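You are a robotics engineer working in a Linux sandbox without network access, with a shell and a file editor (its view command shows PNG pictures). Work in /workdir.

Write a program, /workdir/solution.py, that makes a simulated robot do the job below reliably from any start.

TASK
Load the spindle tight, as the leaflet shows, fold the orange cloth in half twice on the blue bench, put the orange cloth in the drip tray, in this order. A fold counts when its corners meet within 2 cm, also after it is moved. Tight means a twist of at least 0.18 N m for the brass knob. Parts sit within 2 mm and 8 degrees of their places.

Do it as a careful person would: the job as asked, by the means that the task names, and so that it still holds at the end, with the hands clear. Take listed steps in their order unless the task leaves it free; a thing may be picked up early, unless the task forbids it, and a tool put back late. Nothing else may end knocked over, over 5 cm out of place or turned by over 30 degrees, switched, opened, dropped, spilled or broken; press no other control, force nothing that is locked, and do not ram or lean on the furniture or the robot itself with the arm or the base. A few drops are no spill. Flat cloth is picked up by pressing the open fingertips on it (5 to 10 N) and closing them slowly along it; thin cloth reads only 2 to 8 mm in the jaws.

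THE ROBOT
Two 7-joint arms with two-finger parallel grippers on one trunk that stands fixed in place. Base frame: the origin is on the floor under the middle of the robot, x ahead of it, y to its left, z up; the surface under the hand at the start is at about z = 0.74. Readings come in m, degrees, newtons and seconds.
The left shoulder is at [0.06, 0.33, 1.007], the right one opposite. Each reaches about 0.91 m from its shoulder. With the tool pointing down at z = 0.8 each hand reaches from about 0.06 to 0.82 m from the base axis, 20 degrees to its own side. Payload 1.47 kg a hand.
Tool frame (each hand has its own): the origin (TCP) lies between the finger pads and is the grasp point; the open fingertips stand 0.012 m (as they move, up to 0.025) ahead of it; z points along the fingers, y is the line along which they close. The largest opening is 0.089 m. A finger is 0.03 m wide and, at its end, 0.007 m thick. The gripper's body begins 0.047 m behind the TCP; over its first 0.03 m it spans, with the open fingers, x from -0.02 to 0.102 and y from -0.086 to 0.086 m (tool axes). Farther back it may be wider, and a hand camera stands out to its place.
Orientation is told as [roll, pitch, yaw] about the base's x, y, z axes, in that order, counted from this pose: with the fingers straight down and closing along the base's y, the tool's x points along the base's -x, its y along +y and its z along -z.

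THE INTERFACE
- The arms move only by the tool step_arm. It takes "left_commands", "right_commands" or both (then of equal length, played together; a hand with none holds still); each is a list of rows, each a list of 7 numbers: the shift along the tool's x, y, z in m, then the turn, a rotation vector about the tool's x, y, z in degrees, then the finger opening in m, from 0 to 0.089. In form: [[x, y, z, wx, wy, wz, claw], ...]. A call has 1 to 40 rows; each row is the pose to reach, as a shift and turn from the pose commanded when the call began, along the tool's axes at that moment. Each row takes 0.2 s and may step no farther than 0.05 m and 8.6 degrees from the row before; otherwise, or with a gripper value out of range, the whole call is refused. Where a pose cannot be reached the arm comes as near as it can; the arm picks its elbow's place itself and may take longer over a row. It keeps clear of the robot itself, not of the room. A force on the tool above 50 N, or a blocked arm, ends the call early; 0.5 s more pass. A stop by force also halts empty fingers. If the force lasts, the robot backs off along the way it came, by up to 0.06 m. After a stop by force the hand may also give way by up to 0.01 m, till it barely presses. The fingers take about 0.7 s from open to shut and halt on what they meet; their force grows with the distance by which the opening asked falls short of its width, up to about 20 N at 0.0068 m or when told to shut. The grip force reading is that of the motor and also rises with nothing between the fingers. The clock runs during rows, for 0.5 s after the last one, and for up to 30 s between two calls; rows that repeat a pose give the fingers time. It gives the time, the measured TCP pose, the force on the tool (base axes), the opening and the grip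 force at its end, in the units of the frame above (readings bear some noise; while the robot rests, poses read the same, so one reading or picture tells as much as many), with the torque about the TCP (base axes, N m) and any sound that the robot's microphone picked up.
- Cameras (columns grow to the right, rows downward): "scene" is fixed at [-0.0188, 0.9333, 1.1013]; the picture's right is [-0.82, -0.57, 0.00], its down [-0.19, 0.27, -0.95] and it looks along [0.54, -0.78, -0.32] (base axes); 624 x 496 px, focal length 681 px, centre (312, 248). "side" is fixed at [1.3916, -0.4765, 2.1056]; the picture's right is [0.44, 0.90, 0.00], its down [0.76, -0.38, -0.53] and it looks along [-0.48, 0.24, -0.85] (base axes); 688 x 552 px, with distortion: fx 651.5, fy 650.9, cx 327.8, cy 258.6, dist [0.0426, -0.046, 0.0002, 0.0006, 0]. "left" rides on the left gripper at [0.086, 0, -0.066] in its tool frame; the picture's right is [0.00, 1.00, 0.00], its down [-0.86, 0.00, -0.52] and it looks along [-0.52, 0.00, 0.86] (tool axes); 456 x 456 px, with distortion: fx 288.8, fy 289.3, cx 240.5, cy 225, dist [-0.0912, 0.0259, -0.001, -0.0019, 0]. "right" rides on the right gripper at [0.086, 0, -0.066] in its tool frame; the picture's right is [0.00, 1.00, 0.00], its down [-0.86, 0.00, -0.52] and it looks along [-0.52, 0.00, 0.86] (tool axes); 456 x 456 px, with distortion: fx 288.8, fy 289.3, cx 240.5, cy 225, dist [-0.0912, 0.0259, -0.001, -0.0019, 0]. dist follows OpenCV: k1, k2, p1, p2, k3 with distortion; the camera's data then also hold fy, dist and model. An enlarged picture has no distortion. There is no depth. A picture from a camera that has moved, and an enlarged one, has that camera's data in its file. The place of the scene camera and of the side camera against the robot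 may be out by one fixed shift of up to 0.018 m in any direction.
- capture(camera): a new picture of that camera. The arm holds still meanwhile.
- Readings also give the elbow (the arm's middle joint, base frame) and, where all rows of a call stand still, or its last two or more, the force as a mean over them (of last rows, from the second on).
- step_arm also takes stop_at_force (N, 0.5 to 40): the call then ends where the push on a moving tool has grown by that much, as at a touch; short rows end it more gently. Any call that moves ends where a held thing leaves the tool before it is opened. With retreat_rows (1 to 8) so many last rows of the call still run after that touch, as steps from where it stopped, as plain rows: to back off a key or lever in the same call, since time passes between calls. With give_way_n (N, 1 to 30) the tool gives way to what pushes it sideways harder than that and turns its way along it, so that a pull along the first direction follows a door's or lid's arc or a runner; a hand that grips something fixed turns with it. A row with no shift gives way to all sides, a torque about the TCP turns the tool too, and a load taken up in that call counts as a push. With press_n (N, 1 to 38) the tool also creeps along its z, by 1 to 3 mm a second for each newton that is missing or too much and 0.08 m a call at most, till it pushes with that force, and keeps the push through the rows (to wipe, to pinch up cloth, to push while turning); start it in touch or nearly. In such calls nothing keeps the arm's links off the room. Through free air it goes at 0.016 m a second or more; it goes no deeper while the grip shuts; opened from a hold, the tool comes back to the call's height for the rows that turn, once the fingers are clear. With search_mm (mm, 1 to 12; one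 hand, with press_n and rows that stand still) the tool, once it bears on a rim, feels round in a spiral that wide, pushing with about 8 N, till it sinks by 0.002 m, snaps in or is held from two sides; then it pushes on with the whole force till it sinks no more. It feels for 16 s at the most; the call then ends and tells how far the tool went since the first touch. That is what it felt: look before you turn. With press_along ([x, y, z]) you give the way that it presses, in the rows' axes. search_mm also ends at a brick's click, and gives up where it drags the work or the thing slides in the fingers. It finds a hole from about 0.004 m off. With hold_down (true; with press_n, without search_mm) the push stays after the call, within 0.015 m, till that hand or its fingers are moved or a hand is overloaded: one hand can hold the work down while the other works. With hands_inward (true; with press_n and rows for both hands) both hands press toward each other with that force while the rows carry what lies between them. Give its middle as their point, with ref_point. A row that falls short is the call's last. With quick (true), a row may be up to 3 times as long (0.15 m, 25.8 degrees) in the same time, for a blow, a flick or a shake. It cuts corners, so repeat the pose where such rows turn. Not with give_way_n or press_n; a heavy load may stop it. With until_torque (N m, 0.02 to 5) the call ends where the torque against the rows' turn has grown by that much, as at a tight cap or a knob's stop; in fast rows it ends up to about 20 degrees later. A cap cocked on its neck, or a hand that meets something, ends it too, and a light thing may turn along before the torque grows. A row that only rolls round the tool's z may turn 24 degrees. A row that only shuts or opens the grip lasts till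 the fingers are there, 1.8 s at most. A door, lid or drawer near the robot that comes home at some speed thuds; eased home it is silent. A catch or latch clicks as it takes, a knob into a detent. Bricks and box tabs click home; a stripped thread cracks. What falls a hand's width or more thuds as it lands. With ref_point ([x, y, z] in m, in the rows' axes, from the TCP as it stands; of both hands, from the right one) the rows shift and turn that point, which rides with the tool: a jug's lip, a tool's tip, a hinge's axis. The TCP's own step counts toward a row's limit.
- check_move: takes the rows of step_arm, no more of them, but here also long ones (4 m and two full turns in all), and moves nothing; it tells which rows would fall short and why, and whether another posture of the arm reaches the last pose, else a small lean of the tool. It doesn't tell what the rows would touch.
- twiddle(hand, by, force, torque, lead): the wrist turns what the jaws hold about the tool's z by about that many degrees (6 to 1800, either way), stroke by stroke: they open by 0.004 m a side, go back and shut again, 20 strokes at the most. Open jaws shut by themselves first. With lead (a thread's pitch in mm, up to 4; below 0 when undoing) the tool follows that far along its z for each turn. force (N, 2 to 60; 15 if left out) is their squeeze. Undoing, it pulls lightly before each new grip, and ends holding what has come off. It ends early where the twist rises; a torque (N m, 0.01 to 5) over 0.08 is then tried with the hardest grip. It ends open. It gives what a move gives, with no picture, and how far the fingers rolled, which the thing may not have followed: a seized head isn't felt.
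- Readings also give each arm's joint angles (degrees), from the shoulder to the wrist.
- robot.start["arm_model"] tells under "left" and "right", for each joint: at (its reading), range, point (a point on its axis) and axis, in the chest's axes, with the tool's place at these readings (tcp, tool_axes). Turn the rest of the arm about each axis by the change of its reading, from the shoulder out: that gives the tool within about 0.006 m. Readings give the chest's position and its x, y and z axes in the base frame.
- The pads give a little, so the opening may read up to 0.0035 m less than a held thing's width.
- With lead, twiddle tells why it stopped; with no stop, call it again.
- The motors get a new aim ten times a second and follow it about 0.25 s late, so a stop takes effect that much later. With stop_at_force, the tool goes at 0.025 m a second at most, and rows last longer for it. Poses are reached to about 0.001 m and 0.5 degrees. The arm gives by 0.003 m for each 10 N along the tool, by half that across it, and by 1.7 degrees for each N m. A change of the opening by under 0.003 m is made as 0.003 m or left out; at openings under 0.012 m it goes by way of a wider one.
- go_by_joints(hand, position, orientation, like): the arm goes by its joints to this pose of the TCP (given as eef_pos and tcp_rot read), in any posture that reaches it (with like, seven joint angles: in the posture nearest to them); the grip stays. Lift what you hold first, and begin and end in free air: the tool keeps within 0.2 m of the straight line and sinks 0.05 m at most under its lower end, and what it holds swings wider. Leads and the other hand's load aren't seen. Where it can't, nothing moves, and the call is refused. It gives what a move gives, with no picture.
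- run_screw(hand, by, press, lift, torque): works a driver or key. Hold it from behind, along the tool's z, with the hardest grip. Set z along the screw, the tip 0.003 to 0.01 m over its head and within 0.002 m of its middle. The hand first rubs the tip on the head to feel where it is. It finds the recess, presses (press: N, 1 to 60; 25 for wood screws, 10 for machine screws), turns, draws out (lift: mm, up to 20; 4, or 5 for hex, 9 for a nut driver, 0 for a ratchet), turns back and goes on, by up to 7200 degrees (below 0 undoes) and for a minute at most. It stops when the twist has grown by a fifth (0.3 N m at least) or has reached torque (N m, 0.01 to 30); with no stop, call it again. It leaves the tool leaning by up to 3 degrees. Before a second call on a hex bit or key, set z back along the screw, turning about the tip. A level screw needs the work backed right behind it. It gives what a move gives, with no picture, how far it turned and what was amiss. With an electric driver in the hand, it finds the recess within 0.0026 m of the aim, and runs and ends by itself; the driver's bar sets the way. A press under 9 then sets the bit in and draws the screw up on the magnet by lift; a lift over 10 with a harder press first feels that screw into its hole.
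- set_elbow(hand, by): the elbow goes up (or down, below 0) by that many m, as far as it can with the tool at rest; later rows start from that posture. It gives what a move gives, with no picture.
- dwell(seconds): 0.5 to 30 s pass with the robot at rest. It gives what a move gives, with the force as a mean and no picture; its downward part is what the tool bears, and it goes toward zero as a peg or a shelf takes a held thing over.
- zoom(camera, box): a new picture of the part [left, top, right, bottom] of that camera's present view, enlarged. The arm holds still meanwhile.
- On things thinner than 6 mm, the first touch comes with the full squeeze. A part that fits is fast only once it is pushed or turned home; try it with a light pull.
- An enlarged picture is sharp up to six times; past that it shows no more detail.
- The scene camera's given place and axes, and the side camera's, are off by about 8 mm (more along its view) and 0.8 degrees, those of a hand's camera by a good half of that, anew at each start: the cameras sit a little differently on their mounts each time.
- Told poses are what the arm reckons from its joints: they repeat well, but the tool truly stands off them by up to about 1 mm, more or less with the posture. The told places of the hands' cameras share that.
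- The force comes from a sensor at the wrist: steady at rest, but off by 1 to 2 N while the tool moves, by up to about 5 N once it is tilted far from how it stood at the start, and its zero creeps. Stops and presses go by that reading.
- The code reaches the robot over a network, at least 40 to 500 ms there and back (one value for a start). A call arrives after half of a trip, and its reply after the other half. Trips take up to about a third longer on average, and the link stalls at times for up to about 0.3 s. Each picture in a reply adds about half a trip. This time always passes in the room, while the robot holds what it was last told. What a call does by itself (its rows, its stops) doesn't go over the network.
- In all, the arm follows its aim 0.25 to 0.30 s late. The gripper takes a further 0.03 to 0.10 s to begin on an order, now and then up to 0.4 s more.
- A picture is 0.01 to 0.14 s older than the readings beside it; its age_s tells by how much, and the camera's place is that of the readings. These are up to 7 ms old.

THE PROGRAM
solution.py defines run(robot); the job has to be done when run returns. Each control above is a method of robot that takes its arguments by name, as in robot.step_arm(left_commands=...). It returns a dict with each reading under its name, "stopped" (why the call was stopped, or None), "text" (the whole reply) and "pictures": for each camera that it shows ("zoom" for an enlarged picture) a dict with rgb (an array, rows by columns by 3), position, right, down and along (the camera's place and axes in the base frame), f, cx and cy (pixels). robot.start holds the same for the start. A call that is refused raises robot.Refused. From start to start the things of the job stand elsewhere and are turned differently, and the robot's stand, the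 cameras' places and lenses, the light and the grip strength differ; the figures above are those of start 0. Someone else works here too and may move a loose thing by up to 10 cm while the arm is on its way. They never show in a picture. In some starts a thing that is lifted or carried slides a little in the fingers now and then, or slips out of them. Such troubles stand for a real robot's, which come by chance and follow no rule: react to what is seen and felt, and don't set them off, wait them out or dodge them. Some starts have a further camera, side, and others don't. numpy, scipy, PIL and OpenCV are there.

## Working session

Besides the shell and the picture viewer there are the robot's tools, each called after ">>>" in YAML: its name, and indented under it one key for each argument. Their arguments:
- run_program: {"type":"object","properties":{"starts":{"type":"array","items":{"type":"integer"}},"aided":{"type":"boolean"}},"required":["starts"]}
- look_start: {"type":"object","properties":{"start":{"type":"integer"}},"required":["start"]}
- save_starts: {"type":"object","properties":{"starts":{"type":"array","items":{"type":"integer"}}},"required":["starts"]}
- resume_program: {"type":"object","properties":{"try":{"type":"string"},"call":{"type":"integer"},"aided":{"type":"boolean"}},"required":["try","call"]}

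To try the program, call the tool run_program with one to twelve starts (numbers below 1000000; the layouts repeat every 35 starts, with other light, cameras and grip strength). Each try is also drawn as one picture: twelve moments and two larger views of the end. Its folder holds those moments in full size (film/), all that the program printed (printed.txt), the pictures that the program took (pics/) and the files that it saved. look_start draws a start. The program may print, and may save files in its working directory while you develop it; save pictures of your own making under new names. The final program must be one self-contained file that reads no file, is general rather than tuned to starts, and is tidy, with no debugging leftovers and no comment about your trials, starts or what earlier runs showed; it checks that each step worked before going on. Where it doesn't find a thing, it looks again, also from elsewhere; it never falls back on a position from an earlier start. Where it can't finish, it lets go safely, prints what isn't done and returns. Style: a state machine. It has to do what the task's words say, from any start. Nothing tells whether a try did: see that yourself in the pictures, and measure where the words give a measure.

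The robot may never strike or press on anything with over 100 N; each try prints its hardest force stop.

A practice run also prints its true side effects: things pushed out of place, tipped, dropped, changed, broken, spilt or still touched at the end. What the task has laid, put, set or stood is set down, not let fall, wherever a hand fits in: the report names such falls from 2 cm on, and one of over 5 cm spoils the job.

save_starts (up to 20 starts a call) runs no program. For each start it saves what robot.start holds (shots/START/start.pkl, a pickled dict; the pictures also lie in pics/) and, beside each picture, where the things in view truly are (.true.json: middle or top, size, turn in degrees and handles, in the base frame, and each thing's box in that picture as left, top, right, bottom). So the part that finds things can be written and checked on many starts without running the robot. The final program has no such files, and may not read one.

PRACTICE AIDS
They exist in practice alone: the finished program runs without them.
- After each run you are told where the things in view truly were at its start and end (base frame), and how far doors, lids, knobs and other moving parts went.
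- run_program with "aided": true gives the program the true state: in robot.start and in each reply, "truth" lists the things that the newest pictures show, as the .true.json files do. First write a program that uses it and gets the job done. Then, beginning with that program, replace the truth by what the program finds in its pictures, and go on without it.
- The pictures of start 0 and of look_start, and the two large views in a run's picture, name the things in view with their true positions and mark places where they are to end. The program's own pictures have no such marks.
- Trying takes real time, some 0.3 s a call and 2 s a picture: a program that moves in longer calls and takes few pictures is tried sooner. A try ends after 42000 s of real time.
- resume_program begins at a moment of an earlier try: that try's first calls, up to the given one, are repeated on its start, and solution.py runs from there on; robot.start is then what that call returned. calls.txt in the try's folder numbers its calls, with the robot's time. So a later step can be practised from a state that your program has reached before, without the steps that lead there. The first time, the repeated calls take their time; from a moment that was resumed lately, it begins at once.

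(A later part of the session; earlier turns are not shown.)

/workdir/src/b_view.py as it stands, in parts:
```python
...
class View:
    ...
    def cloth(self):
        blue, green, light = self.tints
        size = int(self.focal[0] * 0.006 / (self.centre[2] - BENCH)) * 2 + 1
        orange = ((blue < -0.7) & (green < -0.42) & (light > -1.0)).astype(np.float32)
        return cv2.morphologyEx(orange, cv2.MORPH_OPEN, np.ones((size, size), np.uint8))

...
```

>>> run_program:
  starts: [2,10,26,8,31,12,3,4,6,7,9,14]
  aided: true

```text
start 2: the program ran to its end; ended at 210 s after 114 calls; force stops 0; side effects: none; picture: runs/101_start2/film.png
truly, at the start (base frame, m): dipping spindle middle [0.548, 0.15, 0.795], turned 102.0 degrees; white spacer middle [0.549, 0.277, 0.747], turned -178.0 degrees; large stator middle [0.662, 0.201, 0.75], turned -27.0 degrees; white spacer middle [0.702, 0.383, 0.747], turned 164.0 degrees; medium stator middle [0.458, 0.221, 0.748], turned -178.0 degrees; white spacer middle [0.545, 0.374, 0.747], turned 70.0 degrees; small stator middle [0.347, 0.154, 0.747], turned 149.0 degrees; brass knob middle [0.451, 0.156, 0.751], turned 81.0 degrees; orange cloth middle [0.573, -0.084, 0.741], its own corners [[0.421, 0.057, 0.741], [0.428, -0.232, 0.741], [0.725, -0.225, 0.741], [0.716, 0.059, 0.741]], 100% lying open; blue bench top [0.65, -0.05, 0.74], turned -90.0 degrees; drip tray top [0.621, -0.349, 0.744], turned -91.0 degrees; leaflet middle [0.862, 0.226, 0.873], turned -92.0 degrees; drip tray middle [0.621, -0.349, 0.75], turned -91.0 degrees
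truly, at the end (base frame, m): dipping spindle middle [0.548, 0.15, 0.795], turned 102.0 degrees; white spacer middle [0.549, 0.277, 0.747], turned -178.0 degrees; large stator middle [0.662, 0.201, 0.75], turned -27.0 degrees; white spacer middle [0.702, 0.383, 0.747], turned 164.0 degrees; medium stator middle [0.458, 0.221, 0.748], turned -178.0 degrees; white spacer middle [0.545, 0.374, 0.747], turned 70.0 degrees; small stator middle [0.347, 0.154, 0.747], turned 149.0 degrees; brass knob middle [0.451, 0.156, 0.751], turned 81.0 degrees; orange cloth middle [0.621, -0.351, 0.748], its own corners [[0.693, -0.28, 0.748], [0.687, -0.281, 0.746], [0.691, -0.288, 0.745], [0.69, -0.284, 0.75]], 26% lying open; blue bench top [0.65, -0.05, 0.74], turned -90.0 degrees; drip tray top [0.621, -0.349, 0.744], turned -91.0 degrees; drip tray middle [0.621, -0.349, 0.75], turned -91.0 degrees

start 10: the program ran to its end; ended at 235 s after 134 calls; force stops 0; side effects: none; picture: runs/101_start10/film.png
truly, at the start (base frame, m): dipping spindle middle [0.512, 0.092, 0.795], turned 5.0 degrees; white spacer middle [0.487, 0.429, 0.747], turned -30.0 degrees; large stator middle [0.527, 0.356, 0.75], turned 94.0 degrees; white spacer middle [0.418, 0.199, 0.747], turned 179.0 degrees; medium stator middle [0.665, 0.217, 0.748], turned -137.0 degrees; white spacer middle [0.578, 0.076, 0.747], turned 177.0 degrees; small stator middle [0.622, 0.289, 0.747], turned -6.0 degrees; brass knob middle [0.665, 0.111, 0.751], turned 67.0 degrees; orange cloth middle [0.6, -0.112, 0.741], its own corners [[0.434, 0.013, 0.741], [0.472, -0.276, 0.741], [0.766, -0.237, 0.741], [0.727, 0.044, 0.741]], 100% lying open; blue bench top [0.7, -0.1, 0.74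], turned -90.0 degrees; drip tray top [0.54, -0.395, 0.744], turned -75.0 degrees; drip tray middle [0.54, -0.395, 0.75], turned -75.0 degrees; leaflet middle [0.847, 0.212, 0.873], turned -88.0 degrees
truly, at the end (base frame, m): dipping spindle middle [0.512, 0.092, 0.795], turned 5.0 degrees; white spacer middle [0.487, 0.429, 0.747], turned -30.0 degrees; large stator middle [0.527, 0.356, 0.75], turned 94.0 degrees; white spacer middle [0.418, 0.199, 0.747], turned 179.0 degrees; medium stator middle [0.665, 0.217, 0.748], turned -137.0 degrees; white spacer middle [0.578, 0.076, 0.747], turned 177.0 degrees; small stator middle [0.622, 0.289, 0.747], turned -6.0 degrees; brass knob middle [0.665, 0.111, 0.751], turned 67.0 degrees; orange cloth middle [0.538, -0.4, 0.747], its own corners [[0.591, -0.313, 0.748], [0.587, -0.316, 0.746], [0.59, -0.321, 0.745], [0.588, -0.318, 0.75]], 27% lying open; blue bench top [0.7, -0.1, 0.74], turned -90.0 degrees; drip tray top [0.538, -0.399, 0.744], turned -75.0 degrees; drip tray middle [0.538, -0.399, 0.75], turned -75.0 degrees

start 26: the program ran to its end; ended at 199 s after 117 calls; force stops 0; side effects: none; picture: runs/101_start26/film.png
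truly, at the start (base frame, m): dipping spindle middle [0.593, 0.109, 0.795], turned -146.0 degrees; white spacer middle [0.559, 0.201, 0.747], turned 96.0 degrees; large stator middle [0.471, 0.25, 0.75], turned -134.0 degrees; white spacer middle [0.48, 0.145, 0.747], turned -62.0 degrees; medium stator middle [0.63, 0.276, 0.748], turned -77.0 degrees; white spacer middle [0.401, 0.242, 0.747], turned 39.0 degrees; small stator middle [0.402, 0.151, 0.747], turned 98.0 degrees; brass knob middle [0.351, 0.421, 0.751], turned -159.0 degrees; orange cloth middle [0.502, -0.145, 0.741], its own corners [[0.347, -0.007, 0.741], [0.36, -0.296, 0.741], [0.658, -0.282, 0.741], [0.641, 0.001, 0.741]], 100% lying open; blue bench top [0.6, -0.1, 0.74], turned -90.0 degrees; drip tray top [0.414, -0.419, 0.744], turned -97.0 degrees; drip tray middle [0.414, -0.419, 0.75], turned -97.0 degrees; leaflet middle [0.798, 0.203, 0.873], turned -84.0 degrees
truly, at the end (base frame, m): dipping spindle middle [0.593, 0.109, 0.795], turned -146.0 degrees; white spacer middle [0.559, 0.201, 0.747], turned 96.0 degrees; large stator middle [0.471, 0.25, 0.75], turned -134.0 degrees; white spacer middle [0.48, 0.145, 0.747], turned -62.0 degrees; medium stator middle [0.63, 0.276, 0.748], turned -77.0 degrees; white spacer middle [0.401, 0.242, 0.747], turned 39.0 degrees; small stator middle [0.402, 0.151, 0.747], turned 98.0 degrees; brass knob middle [0.351, 0.421, 0.751], turned -159.0 degrees; orange cloth middle [0.417, -0.424, 0.748], its own corners [[0.496, -0.362, 0.748], [0.491, -0.362, 0.746], [0.495, -0.371, 0.745], [0.493, -0.365, 0.75]], 26% lying open; blue bench top [0.6, -0.1, 0.74], turned -90.0 degrees; drip tray top [0.414, -0.42, 0.744], turned -97.0 degrees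; drip tray middle [0.414, -0.42, 0.75], turned -97.0 degrees

start 8: the program ran to its end; ended at 179 s after 109 calls; force stops 0; side effects: none; picture: runs/101_start8/film.png
truly, at the start (base frame, m): dipping spindle middle [0.332, 0.375, 0.795], turned 40.0 degrees; white spacer middle [0.312, 0.056, 0.747], turned 179.0 degrees; large stator middle [0.479, 0.334, 0.75], turned 15.0 degrees; white spacer middle [0.423, 0.069, 0.747], turned -41.0 degrees; medium stator middle [0.641, 0.197, 0.748], turned -47.0 degrees; white spacer middle [0.544, 0.111, 0.747], turned -31.0 degrees; small stator middle [0.48, 0.135, 0.747], turned 135.0 degrees; brass knob middle [0.33, 0.218, 0.751], turned 125.0 degrees; orange cloth middle [0.509, -0.127, 0.741], its own corners [[0.345, 0.0, 0.741], [0.377, -0.287, 0.741], [0.673, -0.254, 0.741], [0.638, 0.028, 0.741]], 100% lying open; blue bench top [0.6, -0.1, 0.74], turned -90.0 degrees; drip tray top [0.459, -0.42, 0.744], turned -95.0 degrees; leaflet middle [0.814, 0.193, 0.873], turned -94.0 degrees
truly, at the end (base frame, m): dipping spindle middle [0.332, 0.375, 0.795], turned 40.0 degrees; white spacer middle [0.312, 0.056, 0.747], turned 179.0 degrees; large stator middle [0.479, 0.334, 0.75], turned 15.0 degrees; white spacer middle [0.423, 0.069, 0.747], turned -41.0 degrees; medium stator middle [0.641, 0.197, 0.748], turned -47.0 degrees; white spacer middle [0.544, 0.111, 0.747], turned -31.0 degrees; small stator middle [0.48, 0.135, 0.747], turned 135.0 degrees; brass knob middle [0.33, 0.218, 0.751], turned 125.0 degrees; orange cloth middle [0.46, -0.427, 0.748], its own corners [[0.537, -0.363, 0.748], [0.533, -0.362, 0.746], [0.536, -0.37, 0.745], [0.534, -0.366, 0.75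]], 26% lying open; blue bench top [0.6, -0.1, 0.74], turned -90.0 degrees; drip tray top [0.459, -0.42, 0.744], turned -95.0 degrees; drip tray middle [0.459, -0.42, 0.75], turned -95.0 degrees

start 31: the program ran to its end; ended at 182 s after 112 calls; force stops 0; side effects: none; picture: runs/101_start31/film.png
truly, at the start (base frame, m): dipping spindle middle [0.373, 0.436, 0.795], turned 19.0 degrees; white spacer middle [0.583, 0.433, 0.747], turned 55.0 degrees; large stator middle [0.527, 0.159, 0.75], turned -33.0 degrees; white spacer middle [0.526, 0.266, 0.747], turned 124.0 degrees; medium stator middle [0.519, 0.378, 0.748], turned -105.0 degrees; white spacer middle [0.676, 0.103, 0.747], turned -177.0 degrees; small stator middle [0.466, 0.265, 0.747], turned 48.0 degrees; brass knob middle [0.579, 0.311, 0.751], turned 109.0 degrees; orange cloth middle [0.56, -0.088, 0.741], its own corners [[0.388, 0.027, 0.741], [0.44, -0.256, 0.741], [0.733, -0.203, 0.741], [0.679, 0.075, 0.741]], 100% lying open; blue bench top [0.65, -0.05, 0.74], turned -90.0 degrees; drip tray top [0.509, -0.398, 0.744], turned -64.0 degrees; drip tray middle [0.509, -0.398, 0.75], turned -64.0 degrees
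truly, at the end (base frame, m): dipping spindle middle [0.373, 0.436, 0.795], turned 19.0 degrees; white spacer middle [0.583, 0.433, 0.747], turned 55.0 degrees; large stator middle [0.527, 0.159, 0.75], turned -33.0 degrees; white spacer middle [0.526, 0.266, 0.747], turned 124.0 degrees; medium stator middle [0.519, 0.378, 0.748], turned -105.0 degrees; white spacer middle [0.676, 0.103, 0.747], turned -177.0 degrees; small stator middle [0.466, 0.265, 0.747], turned 48.0 degrees; brass knob middle [0.579, 0.311, 0.751], turned 109.0 degrees; orange cloth middle [0.518, -0.403, 0.748], its own corners [[0.55, -0.308, 0.748], [0.549, -0.31, 0.747], [0.557, -0.316, 0.745], [0.55, -0.313, 0.75]], 26% lying open; blue bench top [0.65, -0.05, 0.74], turned -90.0 degrees; drip tray top [0.509, -0.398, 0.744], turned -64.0 degrees; drip tray middle [0.509, -0.398, 0.75], turned -64.0 degrees

start 12: the program ran to its end; ended at 185 s after 110 calls; force stops 0; side effects: none; picture: runs/101_start12/film.png
truly, at the start (base frame, m): dipping spindle middle [0.573, 0.119, 0.795], turned -86.0 degrees; white spacer middle [0.47, 0.13, 0.747], turned 95.0 degrees; large stator middle [0.391, 0.093, 0.75], turned -129.0 degrees; white spacer middle [0.559, 0.225, 0.747], turned -155.0 degrees; medium stator middle [0.49, 0.323, 0.748], turned 53.0 degrees; white spacer middle [0.505, 0.167, 0.747], turned -25.0 degrees; small stator middle [0.449, 0.215, 0.747], turned 164.0 degrees; brass knob middle [0.338, 0.381, 0.751], turned 173.0 degrees; orange cloth middle [0.485, -0.119, 0.741], its own corners [[0.353, 0.041, 0.741], [0.321, -0.246, 0.741], [0.617, -0.279, 0.741], [0.646, 0.003, 0.741]], 100% lying open; blue bench top [0.6, -0.1, 0.74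], turned -90.0 degrees; drip tray top [0.527, -0.396, 0.744], turned -89.0 degrees; leaflet middle [0.773, 0.238, 0.873], turned -98.0 degrees
truly, at the end (base frame, m): dipping spindle middle [0.573, 0.119, 0.795], turned -86.0 degrees; white spacer middle [0.47, 0.13, 0.747], turned 95.0 degrees; large stator middle [0.391, 0.093, 0.75], turned -129.0 degrees; white spacer middle [0.559, 0.225, 0.747], turned -155.0 degrees; medium stator middle [0.49, 0.323, 0.748], turned 53.0 degrees; white spacer middle [0.505, 0.167, 0.747], turned -25.0 degrees; small stator middle [0.449, 0.215, 0.747], turned 164.0 degrees; brass knob middle [0.338, 0.381, 0.751], turned 173.0 degrees; orange cloth middle [0.528, -0.4, 0.748], its own corners [[0.596, -0.325, 0.748], [0.591, -0.326, 0.746], [0.596, -0.334, 0.745], [0.593, -0.329, 0.75]], 26% lying open; blue bench top [0.6, -0.1, 0.74], turned -90.0 degrees; drip tray top [0.527, -0.396, 0.744], turned -89.0 degrees; drip tray middle [0.527, -0.396, 0.75], turned -89.0 degrees

start 3: the program ran to its end; ended at 179 s after 110 calls; force stops 0; side effects: none; picture: runs/101_start3/film.png
truly, at the start (base frame, m): dipping spindle middle [0.623, 0.326, 0.795], turned 17.0 degrees; white spacer middle [0.523, 0.258, 0.747], turned 48.0 degrees; large stator middle [0.515, 0.104, 0.75], turned -142.0 degrees; white spacer middle [0.349, 0.195, 0.747], turned 46.0 degrees; medium stator middle [0.409, 0.251, 0.748], turned 1.0 degrees; white spacer middle [0.414, 0.085, 0.747], turned 76.0 degrees; small stator middle [0.57, 0.214, 0.747], turned 6.0 degrees; brass knob middle [0.467, 0.399, 0.751], turned 154.0 degrees; orange cloth middle [0.488, -0.132, 0.741], its own corners [[0.328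, 0.0, 0.741], [0.351, -0.287, 0.741], [0.648, -0.264, 0.741], [0.622, 0.018, 0.741]], 100% lying open; blue bench top [0.6, -0.1, 0.74], turned -90.0 degrees; drip tray top [0.526, -0.445, 0.744], turned -99.0 degrees; leaflet middle [0.791, 0.192, 0.873], turned -90.0 degrees; drip tray middle [0.526, -0.445, 0.75], turned -99.0 degrees
truly, at the end (base frame, m): dipping spindle middle [0.623, 0.326, 0.795], turned 17.0 degrees; white spacer middle [0.523, 0.258, 0.747], turned 48.0 degrees; large stator middle [0.515, 0.104, 0.75], turned -142.0 degrees; white spacer middle [0.349, 0.195, 0.747], turned 46.0 degrees; medium stator middle [0.409, 0.251, 0.748], turned 1.0 degrees; white spacer middle [0.414, 0.085, 0.747], turned 76.0 degrees; small stator middle [0.57, 0.214, 0.747], turned 6.0 degrees; brass knob middle [0.467, 0.399, 0.751], turned 154.0 degrees; orange cloth middle [0.528, -0.446, 0.747], its own corners [[0.608, -0.383, 0.748], [0.604, -0.384, 0.746], [0.606, -0.395, 0.745], [0.604, -0.388, 0.75]], 27% lying open; blue bench top [0.6, -0.1, 0.74], turned -90.0 degrees; drip tray top [0.526, -0.445, 0.744], turned -99.0 degrees; drip tray middle [0.526, -0.445, 0.75], turned -99.0 degrees

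start 4: the program ran to its end; ended at 323 s after 167 calls; force stops 0; side effects: none; picture: runs/101_start4/film.png
truly, at the start (base frame, m): dipping spindle middle [0.346, 0.17, 0.795], turned 110.0 degrees; white spacer middle [0.237, 0.098, 0.747], turned -141.0 degrees; large stator middle [0.476, 0.113, 0.75], turned -16.0 degrees; white spacer middle [0.404, 0.028, 0.747], turned -97.0 degrees; medium stator middle [0.463, 0.275, 0.748], turned -55.0 degrees; white spacer middle [0.546, 0.055, 0.747], turned -29.0 degrees; small stator middle [0.283, 0.263, 0.747], turned -148.0 degrees; brass knob middle [0.47, 0.214, 0.751], turned 57.0 degrees; orange cloth middle [0.379, -0.179, 0.741], its own corners [[0.224, -0.042, 0.741], [0.237, -0.33, 0.741], [0.535, -0.317, 0.741], [0.518, -0.033, 0.741]], 100% lying open; blue bench top [0.55, -0.15, 0.74], turned -90.0 degrees; drip tray top [0.429, -0.536, 0.744], turned -71.0 degrees; leaflet middle [0.738, 0.141, 0.873], turned -87.0 degrees; drip tray middle [0.429, -0.536, 0.75], turned -71.0 degrees
truly, at the end (base frame, m): dipping spindle middle [0.346, 0.17, 0.795], turned 110.0 degrees; white spacer middle [0.237, 0.098, 0.747], turned -141.0 degrees; large stator middle [0.554, 0.172, 0.75], turned -15.0 degrees; white spacer middle [0.404, 0.028, 0.747], turned -97.0 degrees; medium stator middle [0.463, 0.275, 0.748], turned -55.0 degrees; white spacer middle [0.546, 0.055, 0.747], turned -29.0 degrees; small stator middle [0.283, 0.263, 0.747], turned -148.0 degrees; brass knob middle [0.47, 0.214, 0.751], turned 57.0 degrees; orange cloth middle [0.44, -0.546, 0.748], its own corners [[0.486, -0.456, 0.748], [0.482, -0.458, 0.746], [0.488, -0.465, 0.745], [0.485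, -0.461, 0.75]], 26% lying open; blue bench top [0.55, -0.15, 0.74], turned -90.0 degrees; drip tray top [0.429, -0.536, 0.744], turned -71.0 degrees; drip tray middle [0.429, -0.536, 0.75], turned -71.0 degrees

start 6: the program ran to its end; ended at 220 s after 122 calls; force stops 0; side effects: none; picture: runs/101_start6/film.png
truly, at the start (base frame, m): dipping spindle middle [0.567, 0.241, 0.795], turned -108.0 degrees; white spacer middle [0.503, 0.314, 0.747], turned -100.0 degrees; large stator middle [0.381, 0.223, 0.75], turned 113.0 degrees; white spacer middle [0.552, 0.124, 0.747], turned 135.0 degrees; medium stator middle [0.253, 0.236, 0.748], turned 24.0 degrees; white spacer middle [0.386, 0.381, 0.747], turned 119.0 degrees; small stator middle [0.315, 0.12, 0.747], turned -103.0 degrees; brass knob middle [0.239, 0.103, 0.751], turned -131.0 degrees; orange cloth middle [0.42, -0.07, 0.741], its own corners [[0.285, 0.087, 0.741], [0.259, -0.2, 0.741], [0.555, -0.228, 0.741], [0.578, 0.056, 0.741]], 100% lying open; blue bench top [0.55, -0.05, 0.74], turned -90.0 degrees; drip tray top [0.507, -0.365, 0.744], turned -86.0 degrees; drip tray middle [0.507, -0.365, 0.75], turned -86.0 degrees; leaflet middle [0.754, 0.255, 0.873], turned -97.0 degrees
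truly, at the end (base frame, m): dipping spindle middle [0.567, 0.241, 0.795], turned -108.0 degrees; white spacer middle [0.503, 0.314, 0.747], turned -100.0 degrees; large stator middle [0.381, 0.223, 0.75], turned 113.0 degrees; white spacer middle [0.552, 0.124, 0.747], turned 135.0 degrees; medium stator middle [0.253, 0.236, 0.748], turned 24.0 degrees; white spacer middle [0.386, 0.381, 0.747], turned 119.0 degrees; small stator middle [0.315, 0.12, 0.747], turned -103.0 degrees; brass knob middle [0.239, 0.103, 0.751], turned -131.0 degrees; orange cloth middle [0.511, -0.368, 0.748], its own corners [[0.578, -0.293, 0.748], [0.573, -0.294, 0.746], [0.578, -0.301, 0.745], [0.577, -0.297, 0.75]], 25% lying open; blue bench top [0.55, -0.05, 0.74], turned -90.0 degrees; drip tray top [0.507, -0.365, 0.744], turned -86.0 degrees; drip tray middle [0.507, -0.365, 0.75], turned -86.0 degrees

start 7: the program ran to its end; ended at 226 s after 109 calls; force stops 0; side effects: none; picture: runs/101_start7/film.png
truly, at the start (base frame, m): dipping spindle middle [0.499, 0.163, 0.795], turned -7.0 degrees; white spacer middle [0.421, 0.426, 0.747], turned -90.0 degrees; large stator middle [0.613, 0.157, 0.75], turned -47.0 degrees; white spacer middle [0.367, 0.436, 0.747], turned -107.0 degrees; medium stator middle [0.432, 0.353, 0.748], turned 52.0 degrees; white spacer middle [0.553, 0.239, 0.747], turned -25.0 degrees; small stator middle [0.504, 0.276, 0.747], turned -84.0 degrees; brass knob middle [0.339, 0.141, 0.751], turned -92.0 degrees; orange cloth middle [0.542, -0.066, 0.741], its own corners [[0.383, 0.067, 0.741], [0.404, -0.221, 0.741], [0.701, -0.199, 0.741], [0.677, 0.083, 0.741]], 100% lying open; blue bench top [0.65,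 -0.05, 0.74], turned -90.0 degrees; drip tray top [0.496, -0.378, 0.744], turned -91.0 degrees; drip tray middle [0.496, -0.378, 0.75], turned -91.0 degrees; leaflet middle [0.818, 0.284, 0.873], turned -86.0 degrees
truly, at the end (base frame, m): dipping spindle middle [0.499, 0.163, 0.795], turned -7.0 degrees; white spacer middle [0.421, 0.426, 0.747], turned -90.0 degrees; large stator middle [0.613, 0.157, 0.75], turned -47.0 degrees; white spacer middle [0.367, 0.436, 0.747], turned -107.0 degrees; medium stator middle [0.432, 0.353, 0.748], turned 52.0 degrees; white spacer middle [0.553, 0.239, 0.747], turned -25.0 degrees; small stator middle [0.504, 0.276, 0.747], turned -84.0 degrees; brass knob middle [0.339, 0.141, 0.751], turned -92.0 degrees; orange cloth middle [0.5, -0.377, 0.748], its own corners [[0.572, -0.307, 0.748], [0.568, -0.308, 0.746], [0.57, -0.314, 0.745], [0.569, -0.31, 0.75]], 26% lying open; blue bench top [0.65, -0.05, 0.74], turned -90.0 degrees; drip tray top [0.496, -0.378, 0.744], turned -91.0 degrees; drip tray middle [0.496, -0.378, 0.75], turned -91.0 degrees

start 9: the program ran to its end; ended at 177 s after 110 calls; force stops 0; side effects: none; picture: runs/101_start9/film.png
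truly, at the start (base frame, m): dipping spindle middle [0.57, 0.218, 0.795], turned 51.0 degrees; white spacer middle [0.45, 0.308, 0.747], turned -107.0 degrees; large stator middle [0.606, 0.063, 0.75], turned 178.0 degrees; white spacer middle [0.272, 0.135, 0.747], turned 5.0 degrees; medium stator middle [0.525, 0.111, 0.748], turned -61.0 degrees; white spacer middle [0.394, 0.151, 0.747], turned -33.0 degrees; small stator middle [0.293, 0.409, 0.747], turned -172.0 degrees; brass knob middle [0.436, 0.223, 0.751], turned -91.0 degrees; orange cloth middle [0.445, -0.127, 0.741], its own corners [[0.322, 0.04, 0.741], [0.275, -0.245, 0.741], [0.568, -0.294, 0.741], [0.612, -0.014, 0.741]], 100% lying open; blue bench top [0.55, -0.1, 0.74], turned -90.0 degrees; drip tray top [0.415, -0.487, 0.744], turned -55.0 degrees; leaflet middle [0.756, 0.149, 0.873], turned -93.0 degrees; drip tray middle [0.415, -0.487, 0.75], turned -55.0 degrees
truly, at the end (base frame, m): dipping spindle middle [0.61, 0.285, 0.795], turned 56.0 degrees; white spacer middle [0.45, 0.308, 0.747], turned -107.0 degrees; large stator middle [0.606, 0.063, 0.75], turned 178.0 degrees; white spacer middle [0.272, 0.135, 0.747], turned 5.0 degrees; medium stator middle [0.525, 0.111, 0.748], turned -61.0 degrees; white spacer middle [0.394, 0.151, 0.747], turned -33.0 degrees; small stator middle [0.293, 0.409, 0.747], turned -172.0 degrees; brass knob middle [0.436, 0.223, 0.751], turned -91.0 degrees; orange cloth middle [0.428, -0.485, 0.748], its own corners [[0.446, -0.385, 0.748], [0.445, -0.388, 0.746], [0.452, -0.393, 0.745], [0.445, -0.391, 0.75]], 27% lying open; blue bench top [0.55, -0.1, 0.74], turned -90.0 degrees; drip tray top [0.415, -0.487, 0.744], turned -55.0 degrees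; drip tray middle [0.415, -0.487, 0.75], turned -55.0 degrees

start 14: the program ran to its end; ended at 186 s after 110 calls; force stops 0; side effects: none; picture: runs/101_start14/film.png
truly, at the start (base frame, m): dipping spindle middle [0.687, 0.16, 0.795], turned 4.0 degrees; white spacer middle [0.594, 0.436, 0.747], turned 8.0 degrees; large stator middle [0.479, 0.262, 0.75], turned 66.0 degrees; white spacer middle [0.413, 0.431, 0.747], turned 104.0 degrees; medium stator middle [0.531, 0.488, 0.748], turned -76.0 degrees; white spacer middle [0.414, 0.18, 0.747], turned -118.0 degrees; small stator middle [0.515, 0.144, 0.747], turned -37.0 degrees; brass knob middle [0.6, 0.197, 0.751], turned 2.0 degrees; orange cloth middle [0.545, -0.091, 0.741], its own corners [[0.395, 0.052, 0.741], [0.398, -0.237, 0.741], [0.695, -0.234, 0.741], [0.69, 0.05, 0.741]], 100% lying open; blue bench top [0.65, -0.05, 0.74], turned -90.0 degrees; drip tray top [0.53, -0.412, 0.744], turned -91.0 degrees; drip tray middle [0.53, -0.412, 0.75], turned -91.0 degrees
truly, at the end (base frame, m): dipping spindle middle [0.687, 0.16, 0.795], turned 4.0 degrees; white spacer middle [0.594, 0.436, 0.747], turned 8.0 degrees; large stator middle [0.479, 0.262, 0.75], turned 66.0 degrees; white spacer middle [0.413, 0.431, 0.747], turned 104.0 degrees; medium stator middle [0.531, 0.488, 0.748], turned -76.0 degrees; white spacer middle [0.414, 0.18, 0.747], turned -118.0 degrees; small stator middle [0.515, 0.144, 0.747], turned -37.0 degrees; brass knob middle [0.6, 0.197, 0.751], turned 2.0 degrees; orange cloth middle [0.53, -0.418, 0.747], its own corners [[0.6, -0.346, 0.748], [0.597, -0.347, 0.747], [0.601, -0.355, 0.745], [0.598, -0.35, 0.75]], 25%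 lying open; blue bench top [0.65, -0.05, 0.74], turned -90.0 degrees; drip tray top [0.53, -0.412, 0.744], turned -91.0 degrees; drip tray middle [0.53, -0.412, 0.75], turned -91.0 degrees
```

```bash
cd /workdir; cat > lh <<'E'
#!/bin/bash
# lh RUN: cloth summary
for d in /workdir/runs/$1_*; do echo "${d##*start}: $(grep '^pinch\|^hem\|^cloth' $d/dbg.txt | sed 's/^cloth.*size \[\([0-9]*\)\.[0-9], \([0-9]*\).*near \([0-9]*\) far \([0-9]*\)/(\1x\2 \3)/; s/pinch \[0\.0\([0-9]*\), 0\.0\([0-9]*\)\]/\1|\2/; s/pinch \[0\.0\([0-9]*\)\]/\1/; s/, /,/g' | tr '\n' ' ') $(grep '^cloth' $d/dbg.txt | tail -1 | sed 's/.*far/far/')"; done
E
chmod +x lh; ./lh 101; ./ls1 101 | grep -v ': OK;$'
```

```text
10: hem {'i': 34,'off': 0} (297x294 291) (298x294 291) 023|023 hem 1 [19,22,19,19] (150x299 7) 032|029 (148x293 8) 048|052 hem 2 [19,25,18,22] (151x152 8) 06 (149x147 6)  far 9
12: hem {'i': 34,'off': -4} (299x293 289) 024|024 hem 1 [20,22,19,20] (150x298 6) 051|049 hem 2 [21,28,20,26] (151x152 12) 057 (145x144 8)  far 9
14: hem {'i': 10,'off': 1} (300x294 289) 024|024 hem 1 [20,22,20,20] (150x298 7) 036|056 hem 2 [19,28,19,23] (150x152 12) 064 (150x150 8)  far 10
2: hem {'i': 28,'off': 0} (297x293 289) (298x293 289) 026|026 hem 1 [20,22,19,20] (150x299 8) 038|051 hem 2 [19,28,19,24] (151x152 10) 051 (145x144 6)  far 9
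26: hem {'i': 22,'off': 0} (298x294 289) 023|023 hem 1 [20,23,19,20] (150x299 7) 036|06 hem 2 [18,26,17,24] (150x153 12) 048 (147x147 8)  far 10
3: hem {'i': 16,'off': -4} (299x293 288) 024|024 hem 1 [22,24,18,19] (150x299 8) 036|052 hem 2 [20,27,19,23] (150x153 12) 06 (153x153 9)  far 13
31: hem {'i': 28,'off': -4} (298x293 288) (299x294 288) 024|024 hem 1 [20,23,19,19] (149x298 7) 052|052 hem 2 [18,27,18,26] (149x152 13) 052 (148x147 9)  far 11
4: hem {'i': 22,'off': -4} (298x294 288) (299x294 288) 023|023 hem 1 [20,21,20,20] (150x299 6) 04|052 hem 2 [21,30,20,26] (150x152 12) 052 (149x149 7)  far 10
6: hem {'i': 16,'off': 2} (300x294 288) 023|023 hem 1 [20,22,18,19] (150x298 5) 04|057 hem 2 [19,26,18,23] (152x152 10) 063 (147x146 6)  far 9
7: hem {'i': 16,'off': 4} (299x293 289) 023|023 hem 1 [20,22,19,20] (150x298 7) 034|061 hem 2 [20,26,19,23] (151x152 8) 057 (148x148 6)  far 8
8: hem {'i': 10,'off': 0} (299x293 289) 029|029 hem 1 [20,22,19,19] (150x299 6) 036|056 hem 2 [20,31,20,24] (150x152 10) 052 (147x146 7)  far 9
9: hem {'i': 16,'off': -2} (299x293 289) 028|024 hem 1 [20,21,19,19] (150x298 6) 04|052 hem 2 [20,27,19,23] (150x152 10) 06 (147x148 9)  far 10
```

```bash
cd /workdir && ./fin && cp solution.py keep/final_v4.py && diff keep/final_v3.py solution.py
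```

```text
8c9b9203819f0d77d8b6b4c3b276d8ec  solution.py
1489 solution.py
717a718,723
> def is_bare(view, ends, width):
>     """Whether there is nothing on the bench in a strip; `width` is a vector across it."""
>     points = np.linspace(*ends, 80) + np.linspace(0, 1, 5)[:, None, None] * width
>     return (view.sample(view.bench, points) < 0.5).sum() < 3
> 
> 
1365c1371
<             arms.play({hand: [arms.aim[hand]] for hand in poses}, hold=3, press_n=press)
---
>             arms.play({hand: [arms.aim[hand]] for hand in poses}, hold=3, press_n=min(press, 7))
1367c1373
<                       ramp=8, hold=2, press_n=press)
---
>                       ramp=8, hold=2, press_n=min(press, 7))
1377,1378c1383,1384
<         arms, cloth = self.arms, self.cloth
<         grips = {}
---
>         arms, cloth, view, grips = self.arms, self.cloth, self.views[0], {}
>         way, crease = -cloth.ahead, np.clip(cloth.middle[0] - 0.41, 0.03, 0.13)
1380,1381c1386,1387
<             near_edge = cloth.middle + cloth.left * side * (cloth.width / 2 - 0.014)
<             middle, length = cloth_across(self.views[0], near_edge, cloth.yaw)
---
>             out = cloth.left * side
>             place, length = cloth_across(view, cloth.middle + out * (cloth.width / 2 - 0.014), cloth.yaw)
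1384,1385c1390,1393
<             pose = Pose.tips(middle - cloth.ahead * 0.0015, cloth.yaw + 90 * side, 0.0, 0.04)
<             grips[hand] = arms.wound(hand, pose)
---
>             beside = [place + out * 0.021 + way * far for far in (-0.03, crease + 0.05)]
>             if is_bare(view, beside, out * 0.01) and self.setbacks % 3 < 2:
>                 place = place + out * 0.007     # fingers that overhang the edge leave no corner to snag
>             grips[hand] = arms.wound(hand, Pose.tips(place + way * 0.0015, cloth.yaw + 90 * side, 0.0, 0.04))
1387d1394
<         way, crease = -cloth.ahead, np.clip(cloth.middle[0] - 0.41, 0.03, 0.13)
```

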